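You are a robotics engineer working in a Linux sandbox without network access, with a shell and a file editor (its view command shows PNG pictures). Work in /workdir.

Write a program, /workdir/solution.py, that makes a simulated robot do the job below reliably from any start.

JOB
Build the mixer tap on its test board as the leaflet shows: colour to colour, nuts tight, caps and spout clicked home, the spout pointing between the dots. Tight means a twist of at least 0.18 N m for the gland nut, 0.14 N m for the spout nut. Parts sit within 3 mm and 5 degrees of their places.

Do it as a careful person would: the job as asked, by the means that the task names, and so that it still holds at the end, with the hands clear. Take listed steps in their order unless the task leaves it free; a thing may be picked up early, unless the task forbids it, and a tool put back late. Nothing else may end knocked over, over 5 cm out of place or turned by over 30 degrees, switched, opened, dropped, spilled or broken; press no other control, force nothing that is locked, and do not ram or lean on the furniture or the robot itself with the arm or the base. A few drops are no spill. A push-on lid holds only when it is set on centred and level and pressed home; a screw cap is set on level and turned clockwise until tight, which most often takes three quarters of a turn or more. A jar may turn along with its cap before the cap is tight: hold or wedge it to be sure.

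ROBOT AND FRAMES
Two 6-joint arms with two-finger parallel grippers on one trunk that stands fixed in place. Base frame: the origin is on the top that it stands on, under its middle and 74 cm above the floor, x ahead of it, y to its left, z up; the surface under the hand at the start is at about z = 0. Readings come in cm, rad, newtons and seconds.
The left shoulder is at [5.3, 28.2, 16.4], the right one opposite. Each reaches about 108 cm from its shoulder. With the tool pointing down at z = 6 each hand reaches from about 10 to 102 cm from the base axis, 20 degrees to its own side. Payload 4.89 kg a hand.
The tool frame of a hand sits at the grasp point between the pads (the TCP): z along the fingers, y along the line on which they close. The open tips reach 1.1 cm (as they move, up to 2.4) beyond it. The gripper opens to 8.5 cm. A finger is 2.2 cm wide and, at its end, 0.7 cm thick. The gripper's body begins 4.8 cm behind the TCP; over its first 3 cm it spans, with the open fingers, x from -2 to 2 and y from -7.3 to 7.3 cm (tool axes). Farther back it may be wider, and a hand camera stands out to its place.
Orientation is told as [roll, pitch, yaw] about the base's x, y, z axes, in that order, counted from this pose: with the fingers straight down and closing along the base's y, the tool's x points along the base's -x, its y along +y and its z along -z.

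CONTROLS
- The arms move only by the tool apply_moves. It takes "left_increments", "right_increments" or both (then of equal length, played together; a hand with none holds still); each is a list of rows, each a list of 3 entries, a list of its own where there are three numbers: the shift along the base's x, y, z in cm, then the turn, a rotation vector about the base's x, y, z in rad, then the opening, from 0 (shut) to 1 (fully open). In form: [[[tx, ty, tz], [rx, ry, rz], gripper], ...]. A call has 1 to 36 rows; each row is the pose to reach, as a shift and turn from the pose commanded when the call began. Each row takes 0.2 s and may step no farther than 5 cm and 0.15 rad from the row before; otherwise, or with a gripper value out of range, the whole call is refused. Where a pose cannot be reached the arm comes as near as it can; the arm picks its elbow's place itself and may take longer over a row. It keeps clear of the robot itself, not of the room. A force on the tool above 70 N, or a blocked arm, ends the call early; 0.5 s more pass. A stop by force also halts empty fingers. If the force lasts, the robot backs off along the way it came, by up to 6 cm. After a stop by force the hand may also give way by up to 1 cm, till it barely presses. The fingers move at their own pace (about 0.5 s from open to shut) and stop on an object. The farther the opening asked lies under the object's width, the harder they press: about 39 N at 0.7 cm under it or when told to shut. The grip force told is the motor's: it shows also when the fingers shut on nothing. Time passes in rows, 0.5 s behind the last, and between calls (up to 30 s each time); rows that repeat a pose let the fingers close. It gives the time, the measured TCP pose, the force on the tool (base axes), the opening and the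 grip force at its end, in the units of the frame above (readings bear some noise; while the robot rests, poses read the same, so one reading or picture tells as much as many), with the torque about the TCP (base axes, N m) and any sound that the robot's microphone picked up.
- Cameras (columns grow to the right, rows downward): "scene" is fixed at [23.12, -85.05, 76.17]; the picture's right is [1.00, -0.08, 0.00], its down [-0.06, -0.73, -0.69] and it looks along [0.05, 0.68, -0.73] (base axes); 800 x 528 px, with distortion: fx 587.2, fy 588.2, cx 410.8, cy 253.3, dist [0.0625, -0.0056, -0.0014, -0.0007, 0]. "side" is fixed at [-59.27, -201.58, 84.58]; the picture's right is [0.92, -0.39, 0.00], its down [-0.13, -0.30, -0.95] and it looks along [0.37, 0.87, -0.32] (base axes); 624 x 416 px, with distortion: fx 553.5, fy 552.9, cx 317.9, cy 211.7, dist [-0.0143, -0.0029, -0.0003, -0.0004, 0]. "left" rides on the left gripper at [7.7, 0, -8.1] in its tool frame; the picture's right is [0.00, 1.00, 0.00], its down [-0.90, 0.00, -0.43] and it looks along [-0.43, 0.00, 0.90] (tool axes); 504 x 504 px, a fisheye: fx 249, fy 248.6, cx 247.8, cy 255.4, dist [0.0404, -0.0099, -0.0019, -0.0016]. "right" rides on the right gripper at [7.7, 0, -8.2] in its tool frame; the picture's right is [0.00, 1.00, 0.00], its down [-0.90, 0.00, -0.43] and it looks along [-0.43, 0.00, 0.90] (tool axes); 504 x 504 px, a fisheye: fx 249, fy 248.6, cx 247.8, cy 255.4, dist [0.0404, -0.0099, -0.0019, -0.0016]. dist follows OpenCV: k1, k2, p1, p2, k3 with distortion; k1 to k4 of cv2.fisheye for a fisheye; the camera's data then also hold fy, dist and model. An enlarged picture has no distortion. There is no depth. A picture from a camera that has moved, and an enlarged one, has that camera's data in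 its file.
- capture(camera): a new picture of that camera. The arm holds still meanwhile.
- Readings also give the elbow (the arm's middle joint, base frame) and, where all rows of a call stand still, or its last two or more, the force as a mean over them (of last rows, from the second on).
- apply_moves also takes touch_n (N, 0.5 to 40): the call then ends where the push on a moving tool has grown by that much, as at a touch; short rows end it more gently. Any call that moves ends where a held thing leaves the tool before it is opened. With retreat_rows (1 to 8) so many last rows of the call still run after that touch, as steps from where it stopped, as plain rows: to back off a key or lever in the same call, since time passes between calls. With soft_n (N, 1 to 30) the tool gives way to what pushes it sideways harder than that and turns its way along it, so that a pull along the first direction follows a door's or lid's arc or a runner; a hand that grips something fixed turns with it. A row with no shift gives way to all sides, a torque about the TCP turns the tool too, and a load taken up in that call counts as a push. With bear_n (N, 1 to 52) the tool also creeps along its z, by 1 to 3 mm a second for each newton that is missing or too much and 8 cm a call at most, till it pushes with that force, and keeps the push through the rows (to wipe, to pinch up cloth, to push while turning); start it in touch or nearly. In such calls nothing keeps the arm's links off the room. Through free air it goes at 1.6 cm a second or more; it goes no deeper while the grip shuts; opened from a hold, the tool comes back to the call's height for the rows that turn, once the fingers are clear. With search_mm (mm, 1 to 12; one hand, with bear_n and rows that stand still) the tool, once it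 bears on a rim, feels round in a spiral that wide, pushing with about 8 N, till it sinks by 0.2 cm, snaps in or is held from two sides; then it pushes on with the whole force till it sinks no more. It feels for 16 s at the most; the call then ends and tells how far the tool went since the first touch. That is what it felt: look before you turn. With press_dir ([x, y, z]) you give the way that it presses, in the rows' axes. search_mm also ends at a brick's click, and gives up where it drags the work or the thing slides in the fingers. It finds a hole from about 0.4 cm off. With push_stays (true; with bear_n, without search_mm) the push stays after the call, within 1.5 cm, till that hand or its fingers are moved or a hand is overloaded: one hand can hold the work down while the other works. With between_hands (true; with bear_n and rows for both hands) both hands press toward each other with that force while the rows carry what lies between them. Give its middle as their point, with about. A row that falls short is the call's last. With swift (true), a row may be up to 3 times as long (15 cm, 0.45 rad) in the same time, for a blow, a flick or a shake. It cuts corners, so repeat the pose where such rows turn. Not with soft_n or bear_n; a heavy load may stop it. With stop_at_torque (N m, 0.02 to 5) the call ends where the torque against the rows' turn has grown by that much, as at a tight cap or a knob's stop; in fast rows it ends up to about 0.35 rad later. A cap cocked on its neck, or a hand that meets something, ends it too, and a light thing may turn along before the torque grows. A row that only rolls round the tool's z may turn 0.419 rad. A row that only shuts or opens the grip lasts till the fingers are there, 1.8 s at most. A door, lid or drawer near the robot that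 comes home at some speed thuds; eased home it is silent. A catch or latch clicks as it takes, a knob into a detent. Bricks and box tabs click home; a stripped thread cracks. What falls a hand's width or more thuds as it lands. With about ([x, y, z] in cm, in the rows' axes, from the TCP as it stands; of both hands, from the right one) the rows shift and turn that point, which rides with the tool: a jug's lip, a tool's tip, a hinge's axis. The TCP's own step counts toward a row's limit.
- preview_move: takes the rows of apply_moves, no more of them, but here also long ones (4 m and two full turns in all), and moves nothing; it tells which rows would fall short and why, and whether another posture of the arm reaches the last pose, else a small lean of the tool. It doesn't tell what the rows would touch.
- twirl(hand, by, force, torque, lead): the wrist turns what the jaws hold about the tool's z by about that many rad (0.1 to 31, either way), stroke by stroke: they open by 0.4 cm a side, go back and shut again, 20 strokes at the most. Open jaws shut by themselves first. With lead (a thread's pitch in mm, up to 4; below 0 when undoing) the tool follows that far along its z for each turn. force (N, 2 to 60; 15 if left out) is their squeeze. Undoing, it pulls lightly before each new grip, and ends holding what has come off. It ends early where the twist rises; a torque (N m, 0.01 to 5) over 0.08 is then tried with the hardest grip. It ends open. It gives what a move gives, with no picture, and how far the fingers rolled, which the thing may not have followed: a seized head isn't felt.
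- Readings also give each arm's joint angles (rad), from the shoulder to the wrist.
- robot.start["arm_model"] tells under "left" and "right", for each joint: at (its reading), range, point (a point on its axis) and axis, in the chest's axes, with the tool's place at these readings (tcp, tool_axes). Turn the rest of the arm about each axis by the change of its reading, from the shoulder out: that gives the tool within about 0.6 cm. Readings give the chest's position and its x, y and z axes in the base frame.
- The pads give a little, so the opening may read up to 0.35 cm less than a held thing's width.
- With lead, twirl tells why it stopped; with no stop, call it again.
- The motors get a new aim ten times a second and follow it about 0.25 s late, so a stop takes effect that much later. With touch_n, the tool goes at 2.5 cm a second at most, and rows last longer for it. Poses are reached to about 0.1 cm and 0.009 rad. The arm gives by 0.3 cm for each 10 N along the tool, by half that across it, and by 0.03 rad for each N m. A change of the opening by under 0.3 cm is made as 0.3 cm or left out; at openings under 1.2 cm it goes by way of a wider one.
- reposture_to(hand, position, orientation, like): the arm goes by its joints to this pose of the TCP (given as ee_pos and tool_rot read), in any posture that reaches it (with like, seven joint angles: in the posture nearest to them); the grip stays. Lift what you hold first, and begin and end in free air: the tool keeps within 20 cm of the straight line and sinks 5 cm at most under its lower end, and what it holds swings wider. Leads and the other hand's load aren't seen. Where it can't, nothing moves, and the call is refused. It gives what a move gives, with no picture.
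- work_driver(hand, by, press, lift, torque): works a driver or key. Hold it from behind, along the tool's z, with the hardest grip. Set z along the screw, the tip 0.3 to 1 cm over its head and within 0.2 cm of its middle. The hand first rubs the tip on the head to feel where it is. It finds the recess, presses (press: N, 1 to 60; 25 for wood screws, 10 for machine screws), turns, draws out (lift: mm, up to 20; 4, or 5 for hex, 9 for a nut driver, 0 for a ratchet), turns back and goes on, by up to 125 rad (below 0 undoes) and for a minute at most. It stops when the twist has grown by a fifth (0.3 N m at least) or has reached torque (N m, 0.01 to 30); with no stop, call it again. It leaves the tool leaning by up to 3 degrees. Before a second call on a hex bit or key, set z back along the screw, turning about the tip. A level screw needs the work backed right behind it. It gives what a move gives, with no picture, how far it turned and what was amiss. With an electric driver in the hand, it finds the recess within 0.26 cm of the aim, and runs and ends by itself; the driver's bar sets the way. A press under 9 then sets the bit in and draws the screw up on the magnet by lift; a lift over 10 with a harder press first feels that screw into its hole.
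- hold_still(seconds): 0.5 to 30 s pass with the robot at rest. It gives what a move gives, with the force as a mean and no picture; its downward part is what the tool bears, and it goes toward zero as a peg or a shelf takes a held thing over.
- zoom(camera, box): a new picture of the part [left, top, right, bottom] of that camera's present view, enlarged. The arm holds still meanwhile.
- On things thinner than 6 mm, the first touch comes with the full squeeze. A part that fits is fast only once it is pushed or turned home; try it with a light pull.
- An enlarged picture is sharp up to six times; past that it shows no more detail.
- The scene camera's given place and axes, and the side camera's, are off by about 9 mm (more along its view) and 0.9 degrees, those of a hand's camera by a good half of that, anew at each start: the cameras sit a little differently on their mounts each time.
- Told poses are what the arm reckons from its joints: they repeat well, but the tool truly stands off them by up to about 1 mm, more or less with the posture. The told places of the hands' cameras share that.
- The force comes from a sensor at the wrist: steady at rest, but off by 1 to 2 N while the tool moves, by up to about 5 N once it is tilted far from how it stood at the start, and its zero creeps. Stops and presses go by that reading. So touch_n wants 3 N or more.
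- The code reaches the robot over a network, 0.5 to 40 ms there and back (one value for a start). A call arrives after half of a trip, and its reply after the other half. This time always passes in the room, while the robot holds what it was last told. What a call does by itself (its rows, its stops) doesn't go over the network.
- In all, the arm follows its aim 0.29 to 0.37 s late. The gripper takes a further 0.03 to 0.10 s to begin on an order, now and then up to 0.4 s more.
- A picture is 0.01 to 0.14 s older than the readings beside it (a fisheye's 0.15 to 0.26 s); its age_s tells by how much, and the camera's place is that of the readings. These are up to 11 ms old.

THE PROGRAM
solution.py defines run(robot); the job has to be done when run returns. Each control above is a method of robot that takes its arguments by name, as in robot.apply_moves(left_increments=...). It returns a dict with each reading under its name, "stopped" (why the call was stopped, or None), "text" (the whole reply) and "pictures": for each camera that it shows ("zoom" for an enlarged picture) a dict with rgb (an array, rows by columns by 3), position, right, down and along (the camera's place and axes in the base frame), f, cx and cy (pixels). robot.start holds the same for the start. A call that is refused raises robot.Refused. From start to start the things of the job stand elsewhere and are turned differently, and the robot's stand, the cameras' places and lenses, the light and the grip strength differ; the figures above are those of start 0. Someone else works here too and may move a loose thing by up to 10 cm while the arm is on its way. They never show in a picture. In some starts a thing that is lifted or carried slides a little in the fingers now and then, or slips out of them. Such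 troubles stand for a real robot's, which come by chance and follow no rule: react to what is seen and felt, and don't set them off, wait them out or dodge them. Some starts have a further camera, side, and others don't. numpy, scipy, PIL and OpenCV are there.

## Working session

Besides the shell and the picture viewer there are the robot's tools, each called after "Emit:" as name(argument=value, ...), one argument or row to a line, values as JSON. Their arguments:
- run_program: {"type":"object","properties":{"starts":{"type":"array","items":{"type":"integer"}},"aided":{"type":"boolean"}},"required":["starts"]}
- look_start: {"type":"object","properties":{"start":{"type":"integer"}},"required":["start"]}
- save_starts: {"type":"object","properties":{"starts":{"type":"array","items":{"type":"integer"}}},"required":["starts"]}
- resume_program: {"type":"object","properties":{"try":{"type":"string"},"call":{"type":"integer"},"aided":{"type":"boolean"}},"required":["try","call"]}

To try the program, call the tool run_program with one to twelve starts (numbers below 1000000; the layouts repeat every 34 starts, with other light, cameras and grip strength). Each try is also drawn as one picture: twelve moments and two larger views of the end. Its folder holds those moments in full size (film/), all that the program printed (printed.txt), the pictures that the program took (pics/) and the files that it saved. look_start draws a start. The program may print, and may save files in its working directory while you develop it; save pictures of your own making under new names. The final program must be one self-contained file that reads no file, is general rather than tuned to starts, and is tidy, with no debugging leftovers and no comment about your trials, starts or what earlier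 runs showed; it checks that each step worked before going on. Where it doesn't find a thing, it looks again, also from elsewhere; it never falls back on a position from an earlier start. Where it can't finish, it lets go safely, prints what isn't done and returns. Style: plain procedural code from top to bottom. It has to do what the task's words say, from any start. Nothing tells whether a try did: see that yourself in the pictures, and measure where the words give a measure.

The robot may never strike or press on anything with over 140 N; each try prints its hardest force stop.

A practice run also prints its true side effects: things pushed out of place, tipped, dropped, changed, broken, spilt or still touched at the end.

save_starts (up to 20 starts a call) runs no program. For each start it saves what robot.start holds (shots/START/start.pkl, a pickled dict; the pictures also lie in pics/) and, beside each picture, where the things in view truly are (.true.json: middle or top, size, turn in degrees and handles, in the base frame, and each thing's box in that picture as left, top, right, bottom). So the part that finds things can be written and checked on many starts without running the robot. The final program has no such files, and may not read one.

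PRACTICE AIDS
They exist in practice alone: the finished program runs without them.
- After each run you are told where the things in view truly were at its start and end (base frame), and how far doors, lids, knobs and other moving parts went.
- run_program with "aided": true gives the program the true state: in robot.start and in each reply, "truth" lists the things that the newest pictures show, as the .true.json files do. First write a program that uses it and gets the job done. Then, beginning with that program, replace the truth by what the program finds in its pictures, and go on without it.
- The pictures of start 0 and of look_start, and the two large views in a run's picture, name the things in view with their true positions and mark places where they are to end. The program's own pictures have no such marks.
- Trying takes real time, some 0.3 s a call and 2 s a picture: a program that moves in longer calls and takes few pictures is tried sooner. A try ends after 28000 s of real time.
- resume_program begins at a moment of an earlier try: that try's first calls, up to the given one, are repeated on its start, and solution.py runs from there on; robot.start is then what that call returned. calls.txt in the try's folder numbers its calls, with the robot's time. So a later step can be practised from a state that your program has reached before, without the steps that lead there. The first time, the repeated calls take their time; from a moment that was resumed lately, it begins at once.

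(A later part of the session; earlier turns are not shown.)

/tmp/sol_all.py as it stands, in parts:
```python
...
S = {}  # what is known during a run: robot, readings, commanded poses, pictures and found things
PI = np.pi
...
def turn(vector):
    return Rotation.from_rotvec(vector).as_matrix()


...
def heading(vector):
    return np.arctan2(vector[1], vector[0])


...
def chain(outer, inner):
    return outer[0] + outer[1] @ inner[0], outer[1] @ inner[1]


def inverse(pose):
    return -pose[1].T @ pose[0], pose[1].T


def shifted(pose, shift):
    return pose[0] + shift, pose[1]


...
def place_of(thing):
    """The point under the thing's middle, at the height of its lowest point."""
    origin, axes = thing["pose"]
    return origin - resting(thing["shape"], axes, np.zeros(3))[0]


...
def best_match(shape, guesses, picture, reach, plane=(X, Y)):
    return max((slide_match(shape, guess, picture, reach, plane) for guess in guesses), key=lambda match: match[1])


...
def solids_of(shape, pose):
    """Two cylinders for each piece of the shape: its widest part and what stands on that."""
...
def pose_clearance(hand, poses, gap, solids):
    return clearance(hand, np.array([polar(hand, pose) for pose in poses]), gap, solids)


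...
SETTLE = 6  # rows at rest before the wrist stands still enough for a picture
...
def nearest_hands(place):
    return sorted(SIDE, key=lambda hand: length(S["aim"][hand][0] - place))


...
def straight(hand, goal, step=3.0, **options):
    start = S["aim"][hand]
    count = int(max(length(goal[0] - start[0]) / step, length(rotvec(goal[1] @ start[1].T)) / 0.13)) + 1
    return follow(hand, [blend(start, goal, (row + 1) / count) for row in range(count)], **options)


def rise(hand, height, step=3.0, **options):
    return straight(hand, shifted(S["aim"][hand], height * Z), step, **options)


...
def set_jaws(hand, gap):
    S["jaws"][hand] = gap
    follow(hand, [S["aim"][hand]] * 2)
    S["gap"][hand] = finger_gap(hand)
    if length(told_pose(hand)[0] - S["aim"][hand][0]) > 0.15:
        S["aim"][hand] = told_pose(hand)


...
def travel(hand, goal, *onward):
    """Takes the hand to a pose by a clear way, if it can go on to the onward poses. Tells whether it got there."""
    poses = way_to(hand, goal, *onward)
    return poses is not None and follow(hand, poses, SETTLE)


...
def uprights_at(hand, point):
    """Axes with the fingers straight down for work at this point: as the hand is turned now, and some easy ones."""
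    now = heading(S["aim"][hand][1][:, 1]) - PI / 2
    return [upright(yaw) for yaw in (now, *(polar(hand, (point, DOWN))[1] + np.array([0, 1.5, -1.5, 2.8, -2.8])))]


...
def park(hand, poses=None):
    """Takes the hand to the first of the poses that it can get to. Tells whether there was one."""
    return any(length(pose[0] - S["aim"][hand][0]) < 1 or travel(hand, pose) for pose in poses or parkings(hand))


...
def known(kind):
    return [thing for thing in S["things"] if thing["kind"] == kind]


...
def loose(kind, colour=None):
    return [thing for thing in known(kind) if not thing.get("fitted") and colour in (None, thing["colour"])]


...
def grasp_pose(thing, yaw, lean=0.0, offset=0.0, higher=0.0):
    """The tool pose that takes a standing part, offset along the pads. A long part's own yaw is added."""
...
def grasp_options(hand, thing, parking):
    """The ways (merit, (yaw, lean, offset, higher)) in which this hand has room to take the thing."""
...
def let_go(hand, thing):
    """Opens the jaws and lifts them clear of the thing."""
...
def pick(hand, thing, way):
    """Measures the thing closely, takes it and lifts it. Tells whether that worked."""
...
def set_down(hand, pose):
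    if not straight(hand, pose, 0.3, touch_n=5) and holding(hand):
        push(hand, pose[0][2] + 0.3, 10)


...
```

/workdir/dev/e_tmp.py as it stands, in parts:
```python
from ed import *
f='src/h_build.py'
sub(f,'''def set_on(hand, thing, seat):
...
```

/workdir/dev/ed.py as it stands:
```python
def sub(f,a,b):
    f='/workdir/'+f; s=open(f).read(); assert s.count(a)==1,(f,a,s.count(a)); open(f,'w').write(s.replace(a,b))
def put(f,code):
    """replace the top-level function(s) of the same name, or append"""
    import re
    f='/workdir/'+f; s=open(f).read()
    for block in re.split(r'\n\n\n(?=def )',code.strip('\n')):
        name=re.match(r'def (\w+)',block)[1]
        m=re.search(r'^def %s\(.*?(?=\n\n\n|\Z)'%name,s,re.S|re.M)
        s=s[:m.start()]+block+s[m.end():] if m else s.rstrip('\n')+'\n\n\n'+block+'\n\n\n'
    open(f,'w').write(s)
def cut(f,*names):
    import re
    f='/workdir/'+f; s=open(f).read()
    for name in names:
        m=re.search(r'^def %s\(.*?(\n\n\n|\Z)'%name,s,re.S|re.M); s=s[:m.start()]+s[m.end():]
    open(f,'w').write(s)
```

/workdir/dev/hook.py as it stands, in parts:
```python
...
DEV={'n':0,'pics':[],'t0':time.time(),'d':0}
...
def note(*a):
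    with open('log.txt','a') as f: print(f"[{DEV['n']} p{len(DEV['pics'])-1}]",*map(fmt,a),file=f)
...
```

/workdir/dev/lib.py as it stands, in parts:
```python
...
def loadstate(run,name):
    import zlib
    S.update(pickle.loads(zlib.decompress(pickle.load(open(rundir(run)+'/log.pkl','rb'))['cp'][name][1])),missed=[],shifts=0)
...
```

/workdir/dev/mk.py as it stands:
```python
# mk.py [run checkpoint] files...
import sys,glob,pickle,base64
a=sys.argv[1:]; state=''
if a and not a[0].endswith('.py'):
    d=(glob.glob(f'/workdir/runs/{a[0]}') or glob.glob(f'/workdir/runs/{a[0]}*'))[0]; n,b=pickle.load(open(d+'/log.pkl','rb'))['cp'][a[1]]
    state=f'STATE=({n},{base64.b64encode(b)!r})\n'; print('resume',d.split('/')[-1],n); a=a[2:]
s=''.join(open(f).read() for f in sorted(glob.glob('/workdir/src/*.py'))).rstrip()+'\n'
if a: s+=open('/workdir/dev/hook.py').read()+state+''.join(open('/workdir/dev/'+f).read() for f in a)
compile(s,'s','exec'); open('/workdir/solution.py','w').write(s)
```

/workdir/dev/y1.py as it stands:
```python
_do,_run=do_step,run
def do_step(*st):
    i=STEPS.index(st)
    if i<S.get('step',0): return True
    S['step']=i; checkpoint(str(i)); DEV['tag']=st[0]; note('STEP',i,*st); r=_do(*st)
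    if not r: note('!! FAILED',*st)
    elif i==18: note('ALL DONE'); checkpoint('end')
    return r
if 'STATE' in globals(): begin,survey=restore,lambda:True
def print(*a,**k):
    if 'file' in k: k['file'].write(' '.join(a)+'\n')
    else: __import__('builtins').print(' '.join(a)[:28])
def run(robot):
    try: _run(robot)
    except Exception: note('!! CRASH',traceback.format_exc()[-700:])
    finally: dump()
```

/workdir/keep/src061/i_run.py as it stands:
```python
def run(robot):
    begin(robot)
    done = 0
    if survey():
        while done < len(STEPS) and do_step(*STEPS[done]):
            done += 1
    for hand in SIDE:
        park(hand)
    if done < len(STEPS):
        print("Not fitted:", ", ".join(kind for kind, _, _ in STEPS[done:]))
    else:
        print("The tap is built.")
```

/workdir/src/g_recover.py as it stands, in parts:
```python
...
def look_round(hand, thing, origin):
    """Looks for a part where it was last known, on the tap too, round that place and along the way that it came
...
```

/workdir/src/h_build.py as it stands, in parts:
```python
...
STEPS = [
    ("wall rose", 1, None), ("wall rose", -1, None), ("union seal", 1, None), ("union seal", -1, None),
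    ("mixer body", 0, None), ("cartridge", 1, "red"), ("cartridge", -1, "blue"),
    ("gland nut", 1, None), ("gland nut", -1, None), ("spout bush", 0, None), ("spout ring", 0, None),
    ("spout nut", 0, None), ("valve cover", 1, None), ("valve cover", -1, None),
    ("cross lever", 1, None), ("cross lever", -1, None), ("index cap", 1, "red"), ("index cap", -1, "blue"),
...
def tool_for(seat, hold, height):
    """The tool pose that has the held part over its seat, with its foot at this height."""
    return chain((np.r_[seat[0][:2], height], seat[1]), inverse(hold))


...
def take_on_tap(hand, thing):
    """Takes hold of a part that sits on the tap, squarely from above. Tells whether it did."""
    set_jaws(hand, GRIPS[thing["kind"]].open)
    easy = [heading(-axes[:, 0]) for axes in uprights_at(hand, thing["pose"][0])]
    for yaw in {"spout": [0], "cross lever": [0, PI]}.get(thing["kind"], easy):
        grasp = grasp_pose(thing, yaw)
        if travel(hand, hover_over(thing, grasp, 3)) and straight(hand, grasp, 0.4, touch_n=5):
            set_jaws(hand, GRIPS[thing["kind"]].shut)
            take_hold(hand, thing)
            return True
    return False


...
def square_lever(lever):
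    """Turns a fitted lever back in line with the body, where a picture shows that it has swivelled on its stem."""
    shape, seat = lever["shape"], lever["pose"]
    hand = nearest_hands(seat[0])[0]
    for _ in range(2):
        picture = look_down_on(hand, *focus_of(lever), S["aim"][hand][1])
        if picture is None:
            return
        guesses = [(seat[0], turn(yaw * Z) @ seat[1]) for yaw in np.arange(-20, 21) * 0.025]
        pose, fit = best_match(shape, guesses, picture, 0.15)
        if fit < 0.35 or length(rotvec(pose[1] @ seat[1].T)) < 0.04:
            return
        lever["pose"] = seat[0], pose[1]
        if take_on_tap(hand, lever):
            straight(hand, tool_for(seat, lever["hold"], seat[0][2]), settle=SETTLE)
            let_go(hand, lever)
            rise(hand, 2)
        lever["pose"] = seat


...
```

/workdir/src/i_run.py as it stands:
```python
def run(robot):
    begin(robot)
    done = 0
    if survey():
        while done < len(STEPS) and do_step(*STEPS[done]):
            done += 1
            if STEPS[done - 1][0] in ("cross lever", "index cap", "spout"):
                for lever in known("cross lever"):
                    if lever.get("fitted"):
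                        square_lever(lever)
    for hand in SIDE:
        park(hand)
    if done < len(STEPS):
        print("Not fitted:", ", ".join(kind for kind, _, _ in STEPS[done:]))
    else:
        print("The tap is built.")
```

```bash
cd /workdir/dev && python - <<'E'
from ed import *
sub('src/h_build.py','''    """Takes hold of a part that sits on the tap, squarely from above. Tells whether it did."""
''','''    """Takes hold of a part that sits on the tap; of a nut or the spout squarely from above. Tells whether it did."""
''')
sub('src/h_build.py','''    easy = [heading(-axes[:, 0]) for axes in uprights_at(hand, thing["pose"][0])]
    for yaw in {"spout": [0], "cross lever": [0, PI]}.get(thing["kind"], easy):
        grasp = grasp_pose(thing, yaw)
''','''    if thing["kind"] == "cross lever":
        grasps = [grasp_pose(thing, *way) for _, way in sorted(grasp_options(hand, thing, None), reverse=True)[:4]]
    elif thing["kind"] == "spout":
        grasps = [grasp_pose(thing, 0)]
    else:
        grasps = [grasp_pose(thing, heading(-axes[:, 0])) for axes in uprights_at(hand, thing["pose"][0])]
    for grasp in grasps:
''')
sub('src/h_build.py','''    shape, seat = lever["shape"], lever["pose"]
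''','''    arms, seat = lever["shape"][1:], lever["pose"]
''')
sub('src/h_build.py','''best_match(shape, guesses, picture, 0.15)
        if fit < 0.35 or''','''best_match(arms, guesses, picture, 0.15)
        if fit < 0.3 or''')
sub('src/i_run.py','''            if STEPS[done - 1][0] in ("cross lever", "index cap", "spout"):
                for lever in known("cross lever"):
                    if lever.get("fitted"):
                        square_lever(lever)
''','''            for lever in known("cross lever"):
                if lever.get("fitted"):
                    square_lever(lever)
''')
E
cat > t_g.py <<'E'
from lib import *
for run in ('064_start73','064_start76','064_start121','064_start166'):
    loadstate(run,'end')
    for l in known('cross lever'):
        h=nearest_hands(l['pose'][0])[0]; o=sorted(grasp_options(h,l,None),reverse=True)[:3]
        sp=[t for t in known('spout')][0]
        print(run,h,[(round(float(m),2),np.round(w,2).tolist(),round(float(pose_clearance(h,[grasp_pose(l,*w)],3.3,solids_of(sp['shape'],sp['pose']))[0]),2)) for m,w in o])
E
python t_g.py
```

```text
064_start73 left [(0.46, [3.14, -0.15, 0.0, 0.0], 2.21), (0.4, [3.14, 0.0, -0.6, 0.0], 0.94), (0.38, [3.34, 0.0, 0.0, 0.0], 0.58)]
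064_start73 left [(0.35, [3.14, -0.15, 0.0, 0.0], 2.02), (0.27, [3.14, 0.0, -0.6, 0.0], 0.75), (0.17, [2.94, -0.15, 0.0, 0.0], 2.11)]
064_start76 left [(0.41, [0.0, -0.15, 0.0, 0.0], 2.01), (0.39, [0.0, 0.0, -0.6, 0.0], 0.74), (0.26, [0.4, 0.0, 0.0, 0.0], 0.8)]
064_start76 left [(0.35, [3.14, -0.15, 0.0, 0.0], 2.14), (0.21, [3.14, 0.0, -0.6, 0.0], 0.87), (0.18, [2.94, 0.0, 0.0, 0.0], 0.51)]
064_start121 right [(0.48, [3.14, -0.15, 0.0, 0.0], 2.08), (0.39, [3.14, 0.0, -0.6, 0.0], 0.81), (0.3, [2.94, -0.15, 0.0, 0.0], 2.18)]
064_start121 right [(0.31, [0.0, -0.15, 0.0, 0.0], 2.07), (0.24, [0.0, 0.0, -0.6, 0.0], 0.8), (0.13, [0.4, 0.0, 0.0, 0.0], 0.86)]
064_start166 left [(-0.8, [2.74, -0.15, -0.6, 0.0], 0.11)]
064_start166 left [(0.51, [0.0, -0.15, 0.0, 0.0], 2.1), (0.44, [0.0, 0.0, -0.6, 0.0], 0.83), (0.33, [0.2, -0.15, 0.0, 0.0], 2.2)]
```

```bash
cd /workdir && cat > dev/y95.py <<'E'
_do2=do_step
def twist(lever,a):
    seat=lever['pose']; h=nearest_hands(seat[0])[0]
    if take_on_tap(h,lever):
        straight(h,tool_for((seat[0],turn(a*Z)@seat[1]),lever['hold'],seat[0][2]),settle=SETTLE); let_go(h,lever); rise(h,2); note('twisted',a)
def do_step(*st):
    i=STEPS.index(st)
    if i==15:
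        t=loose('cross lever')[0]; h='right'; park('left'); set_jaws(h,3.3); w=S['fixtures'][-1]; old=w[0]; w[0]=50+78.6
        v={**t,'pose':(np.array([75.7,-32.1,0]),turn(-.3*Z))}; A={tuple(np.round(x,2)) for _,x in grasp_options(h,t,None)}
        way=max(grasp_options(h,v,None))[1]; note('way',way); o=t['pose']
        assert pick(h,t,way); g=chain(v['pose'],inverse(t['hold'])); assert travel(h,shifted(g,2*Z)); set_down(h,g); let_go(h,t)
        travel(h,(o[0]+12*Z,S['aim'][h][1])); w[0]=old; t['pose']=o; S['slipped']=True; look_round(h,t,place_of(t))
    r=_do2(*st)
    if r and i in(16,18):
        for l,a in zip(known('cross lever'),(.16,-.09)): twist(l,a if i==16 else -a)
    return r
_bm=best_match
def best_match(shape,g,*a,**k):
    r=_bm(shape,g,*a,**k)
    if len(g)==41: note('lever seen',r)
    return r
E
python dev/mk.py 061_start61 15 y1.py y95.py
```

```text
resume 061_start61 823
```

Emit:
resume_program(
  try="061_start61",
  call=823,
)

```text
start 61: the program ran to its end; ended at 1652 s after 57 calls; force stops 0; side effects: tap lever red is still touched; picture: runs/070_start61/film.png
truly, at the start (base frame, cm): mixer body middle [29.4, 59.8, 3.1], turned -99.0 degrees; wall rose middle [22.6, 18.3, 0.8], turned 66.0 degrees; union seal middle [32.6, -9.4, 0.4], turned -22.0 degrees; red cartridge middle [39.3, 13.5, 3.5], turned -151.0 degrees; valve cover middle [22.4, 43.9, 1.0], turned 154.0 degrees; cross lever middle [59.6, -23.3, 0.9], turned 54.0 degrees; wall rose middle [14.4, -13.1, 0.8], turned -70.0 degrees; union seal middle [38.6, -5.9, 0.4], turned -109.0 degrees; blue cartridge middle [15.8, -30.9, 3.5], turned 155.0 degrees; valve cover middle [48.6, 28.7, 1.0], turned 120.0 degrees; cross lever middle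 [51.0, -3.7, 0.9], turned 96.0 degrees; spout bush middle [15.3, 7.8, 1.6], turned 124.0 degrees; spout ring middle [38.1, 0.5, 0.4], turned -70.0 degrees; gland nut middle [41.7, 23.6, 0.7], turned -96.0 degrees; red index cap middle [36.2, 35.0, 0.6], turned -125.0 degrees; gland nut middle [29.6, 41.7, 0.7], turned -103.0 degrees
truly, at the end (base frame, cm): mixer body middle [31.5, 15.0, 6.7], turned -90.0 degrees; wall rose middle [31.5, 7.5, 2.6], turned 36.0 degrees; union seal middle [31.5, 22.5, 5.4], turned -36.0 degrees; red cartridge middle [31.5, 22.5, 10.5], turned -135.0 degrees; valve cover middle [31.5, 7.5, 10.5], turned 79.0 degrees; cross lever middle [58.6, -24.6, 3.9], turned 54.0 degrees; wall rose middle [31.5, 22.5, 2.6], turned 20.0 degrees; union seal middle [31.5, 7.5, 5.4], turned -81.0 degrees; blue cartridge middle [31.5, 7.5, 10.5], turned -145.0 degrees; valve cover middle [31.4, 22.5, 10.5], turned 75.0 degrees; cross lever middle [31.5, 22.5, 12.4], turned -90.0 degrees; spout bush middle [31.5, 14.9, 9.0], turned 117.0 degrees; spout ring middle [31.5, 15.0, 10.2], turned 121.0 degrees; gland nut middle [31.4, 22.5, 9.9], turned -87.0 degrees; red index cap middle [36.2, 35.0, 0.6], turned -125.0 degrees; gland nut middle [31.5, 7.5, 9.9], turned -146.0 degrees
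```

```bash
cd /workdir; grep -v -e CHECKP -e "'touch'" -e "stops so far" -e measured_seat -e preview -e ' push ' -e still_held -e hold_seen runs/070_start61/log.txt | cut -c1-130 | head -75
```

```text
[826 p0] lever seen (([31.52 22.60 11.50] <-90.1 0.0 0.0>) 0.53)
[829 p1] lever seen (([31.55 22.60 11.50] <-90.1 0.0 0.0>) 0.53)
[832 p2] lever seen (([31.52 22.60 11.50] <-90.1 0.0 0.0>) 0.53)
[835 p3] lever seen (([31.55 22.66 11.50] <-90.1 0.0 0.0>) 0.53)
[838 p4] lever seen (([31.55 22.60 11.50] <-90.1 0.0 0.0>) 0.53)
[841 p5] lever seen (([31.55 22.60 11.50] <-90.1 0.0 0.0>) 0.53)
[844 p6] lever seen (([31.55 22.66 11.50] <-90.1 0.0 0.0>) 0.55)
[847 p7] lever seen (([31.55 22.60 11.50] <-90.1 0.0 0.0>) 0.55)
[850 p8] lever seen (([31.52 22.60 11.50] <-90.1 0.0 0.0>) 0.54)
[853 p9] lever seen (([31.52 22.60 11.50] <-90.1 0.0 0.0>) 0.54)
[856 p10] lever seen (([31.52 22.60 11.50] <-90.1 0.0 0.0>) 0.53)
[859 p11] lever seen (([31.55 22.60 11.50] <-90.1 0.0 0.0>) 0.54)
[862 p12] lever seen (([31.52 22.63 11.50] <-90.1 0.0 0.0>) 0.53)
[865 p13] lever seen (([31.52 22.63 11.50] <-90.1 0.0 0.0>) 0.53)
[868 p14] lever seen (([31.55 22.66 11.50] <-90.1 0.0 0.0>) 0.54)
[869 p14] way (0.00 -0.50 0.60 0)
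[876 p16] measure (([59.64 -23.35 -0.01] <54.2 0.0 0.0>) 0.72)
[880 p16] lift True
[880 p16] pick True 0.72
[880 p16]   no travel right ([75.10 -31.91 4.94] d<-17.2 -28.6 0.0>)
[880 p16] !! CRASH Traceback (most recent call last):
  File "solution.py", line 2167, in run
    try: _run(robot)
         ~~~~^^^^^^^
  File "solution.py", line 2053, in run
    while done < len(STEPS) and do_step(*STEPS[done]):
                                ~~~~~~~^^^^^^^^^^^^^^
  File "solution.py", line 2181, in do_step
    assert pick(h,t,way); g=chain(v['pose'],inverse(t['hold'])); assert travel(h,shifted(g,2*Z)); set_down(h,g); let_go(h,t)
                                                                        ~~~~~~^^^^^^^^^^^^^^^^^^
AssertionError
```

```bash
cd /workdir && sed -i "s/assert pick(h,t,way); /assert pick(h,t,way); S['load'][h]=np.zeros((0,4)); /; s/75.7,-32.1/75.95,-32.1/" dev/y95.py && cat >> dev/y95.py <<'E'
_sq=square_lever
def square_lever(l):
    if 'cp' in DEV: _sq(l)
E
python dev/mk.py 061_start61 15 y1.py y95.py
```

```text
resume 061_start61 823
```

Emit:
resume_program(
  try="061_start61",
  call=823,
)

```text
start 61: the program ran to its end; ended at 2092 s after 297 calls; force stops 0; side effects: none; picture: runs/071_start61/film.png
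truly, at the start (base frame, cm): mixer body middle [29.4, 59.8, 3.1], turned -99.0 degrees; wall rose middle [22.6, 18.3, 0.8], turned 66.0 degrees; union seal middle [32.6, -9.4, 0.4], turned -22.0 degrees; red cartridge middle [39.3, 13.5, 3.5], turned -151.0 degrees; valve cover middle [22.4, 43.9, 1.0], turned 154.0 degrees; cross lever middle [59.6, -23.3, 0.9], turned 54.0 degrees; wall rose middle [14.4, -13.1, 0.8], turned -70.0 degrees; union seal middle [38.6, -5.9, 0.4], turned -109.0 degrees; blue cartridge middle [15.8, -30.9, 3.5], turned 155.0 degrees; valve cover middle [48.6, 28.7, 1.0], turned 120.0 degrees; cross lever middle [51.0, -3.7, 0.9], turned 96.0 degrees; spout bush middle [15.3, 7.8, 1.6], turned 124.0 degrees; spout ring middle [38.1, 0.5, 0.4], turned -70.0 degrees; gland nut middle [41.7, 23.6, 0.7], turned -96.0 degrees; red index cap middle [36.2, 35.0, 0.6], turned -125.0 degrees; gland nut middle [29.6, 41.7, 0.7], turned -103.0 degrees
truly, at the end (base frame, cm): mixer body middle [31.5, 15.0, 6.7], turned -90.0 degrees; wall rose middle [31.5, 7.5, 2.6], turned 36.0 degrees; valve cover middle [31.5, 7.5, 10.5], turned 79.0 degrees; cross lever middle [31.4, 7.5, 12.4], turned 90.0 degrees; wall rose middle [31.5, 22.5, 2.6], turned 20.0 degrees; blue cartridge middle [31.5, 7.5, 10.5], turned -145.0 degrees; valve cover middle [31.4, 22.5, 10.5], turned 75.0 degrees; cross lever middle [31.5, 22.5, 12.4], turned -90.0 degrees; red index cap middle [31.5, 22.5, 14.0], turned -80.0 degrees; blue index cap middle [31.5, 7.5, 14.0], turned 59.0 degrees; spout nut middle [31.5, 15.0, 10.2], turned 64.0 degrees; swan neck spout middle [26.1, 15.0, 18.2], turned -90.0 degrees
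The cross lever has slipped 
The tap is built.
```

```bash
cd /workdir; grep -v -e CHECKP -e "'touch'" -e "stops so far" -e measured_seat -e preview -e ' push ' -e still_held -e hold_seen runs/071_start61/log.txt | cut -c1-130 | head -75
```

```text
[824 p-1] way (0.20 -0.50 0.60 0)
[832 p1] measure (([59.63 -23.32 0.02] <54.3 0.0 0.0>) 0.63)
[836 p1] lift True
[836 p1] pick True 0.63
[856 p5]   no travel right ([72.84 -27.84 8.30] d<-5.7 -0.0 -0.0>)
[862 p7]   no travel right ([72.10 -35.24 8.30] d<-5.7 -0.0 -0.0>)
[868 p9]   no travel right ([70.40 -24.86 8.30] d<-5.7 -0.0 -0.0>)
[868 p9]   no travel right ([73.46 -31.64 8.30] d<-5.7 -0.0 -0.0>)
[880 p13]   no travel right ([74.88 -26.92 15.30] d<-5.7 -0.0 -0.0>)
[883 p14]   no travel right ([67.02 -21.27 15.30] d<-5.7 -0.0 -0.0>)
[883 p14]   no travel right ([73.91 -36.54 15.30] d<-5.7 -0.0 -0.0>)
[889 p16]   no travel right ([71.70 -23.04 15.30] d<-5.7 -0.0 -0.0>)
[889 p16]   no travel right ([75.68 -31.86 15.30] d<-5.7 -0.0 -0.0>)
[889 p16] examine cleve(76.0,-32.2 y162 0.65) [72.86 -31.08 1.00] 0.00 (6.08 0.65)
[889 p16] look_round cleve(76.0,-32.2 y162 0.65)
[889 p16] STEP 15 cross lever -1 None
[891 p16] choose (cleve(76.0,-32.2 y162 0.65) right (3.14 -0.30 0 0) ([0.00 0.00 0.00] <0.0 0.0 0.0>))
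[901 p19] measure (([75.99 -32.09 0.06] <163.0 0.0 0.0>) 0.56)
[905 p19] lift True
[905 p19] pick True 0.56
[911 p20] set_on True
[911 p20] deliver True
[919 p22] measure (([31.47 7.49 11.49] <-89.8 0.0 0.0>) 0.53)
[919 p22] seated True
[919 p22] secure True
[922 p23] lever seen (([31.55 22.66 11.50] <-90.1 0.0 0.0>) 0.54)
[925 p24] lever seen (([31.46 7.62 11.50] <-90.1 0.0 0.0>) 0.53)
[925 p24] STEP 16 index cap 1 red
[927 p24] choose (r.icap(36.2,35.0 0.90) right (0.20 0 0 0) ([0.00 0.00 0.00] <135.0 0.0 0.0>))
[936 p27] measure (([36.26 35.02 -0.00] <0.0 0.0 0.0>) 0.70)
[940 p27] lift True
[940 p27] pick True 0.70
[945 p28] set_on True
[945 p28] deliver True
[958 p28]   r apply [31.49 22.48 16.89] F [-1.40 -4.60 22.70] g 0.00 {'heard': 'snap'}
[960 p28] press_home True
[966 p30] measure (([31.49 22.48 13.43] <44.9 0.0 0.0>) 0.66)
[966 p30] seated True
[966 p30] secure True
[971 p30] take_on_tap True
[975 p30] twisted 0.16
[980 p30] take_on_tap True
[984 p30] twisted -0.09
[987 p31] lever seen (([31.54 22.32 11.54] <-81.0 -0.3 0.0>) 0.60)
[990 p32] lever seen (([31.44 7.64 11.56] <-95.3 0.0 -0.2>) 0.57)
[990 p32] STEP 17 index cap -1 blue
[992 p32] choose (b.icap(42.4,33.0 0.95) right (1.37 0 0 0) ([0.00 0.00 0.00] <60.0 0.0 0.0>))
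[1001 p35] measure (([42.48 32.97 0.04] <0.0 0.0 0.0>) 0.75)
[1005 p35] lift True
[1005 p35] pick True 0.75
[1010 p36] set_on True
[1010 p36] deliver True
[1022 p36]   r apply [31.45 7.45 16.87] F [-2.40 -1.30 19.30] g 0.00 {'heard': 'snap'}
[1024 p36] press_home True
[1030 p38] measure (([31.50 7.44 13.38] <-30.1 0.0 0.0>) 0.78)
[1030 p38] seated True
[1030 p38] secure True
[1033 p39] lever seen (([31.51 22.32 11.54] <-81.0 -0.3 0.0>) 0.56)
[1036 p40] lever seen (([31.44 7.64 11.56] <-95.3 0.0 -0.2>) 0.58)
[1036 p40] STEP 18 spout 0 None
[1043 p40] choose (sspou(36.0,59.7 y-0 0.62) left (0 0 0 0) ([0.00 0.00 0.00] <0.0 0.0 0.0>))
[1055 p43] measure (([35.91 59.46 0.30] <0.5 1.5 0.0>) 0.55)
[1059 p43] lift True
[1059 p43] pick True 0.55
[1063 p44] swing_seen (([-0.10 0.07 14.95] d<0.0 2.0 0.0>) 0.68) nominal ([0.00 0.00 15.01] d<0.0 1.5 -0.0>) g 1.83 41.50
[1077 p44] set_on True
[1077 p44] deliver True
[1081 p44]   l apply [32.16 14.96 23.10] F [-2.50 2.50 23.90] g 1.83 {'heard': 'snap'}
[1090 p46] measure (([31.48 15.02 8.17] <-179.5 0.0 0.0>) 0.57)
[1090 p46] seated True
[1090 p46] secure True
[1090 p46] ALL DONE
[1096 p46] take_on_tap True
[1100 p46] twisted -0.16
[1106 p46] take_on_tap True
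```

```bash
cd /workdir; python dev/mk.py; awk 'length>120' solution.py; cp solution.py keep/solution_072.py
```

```text
(no output)
```

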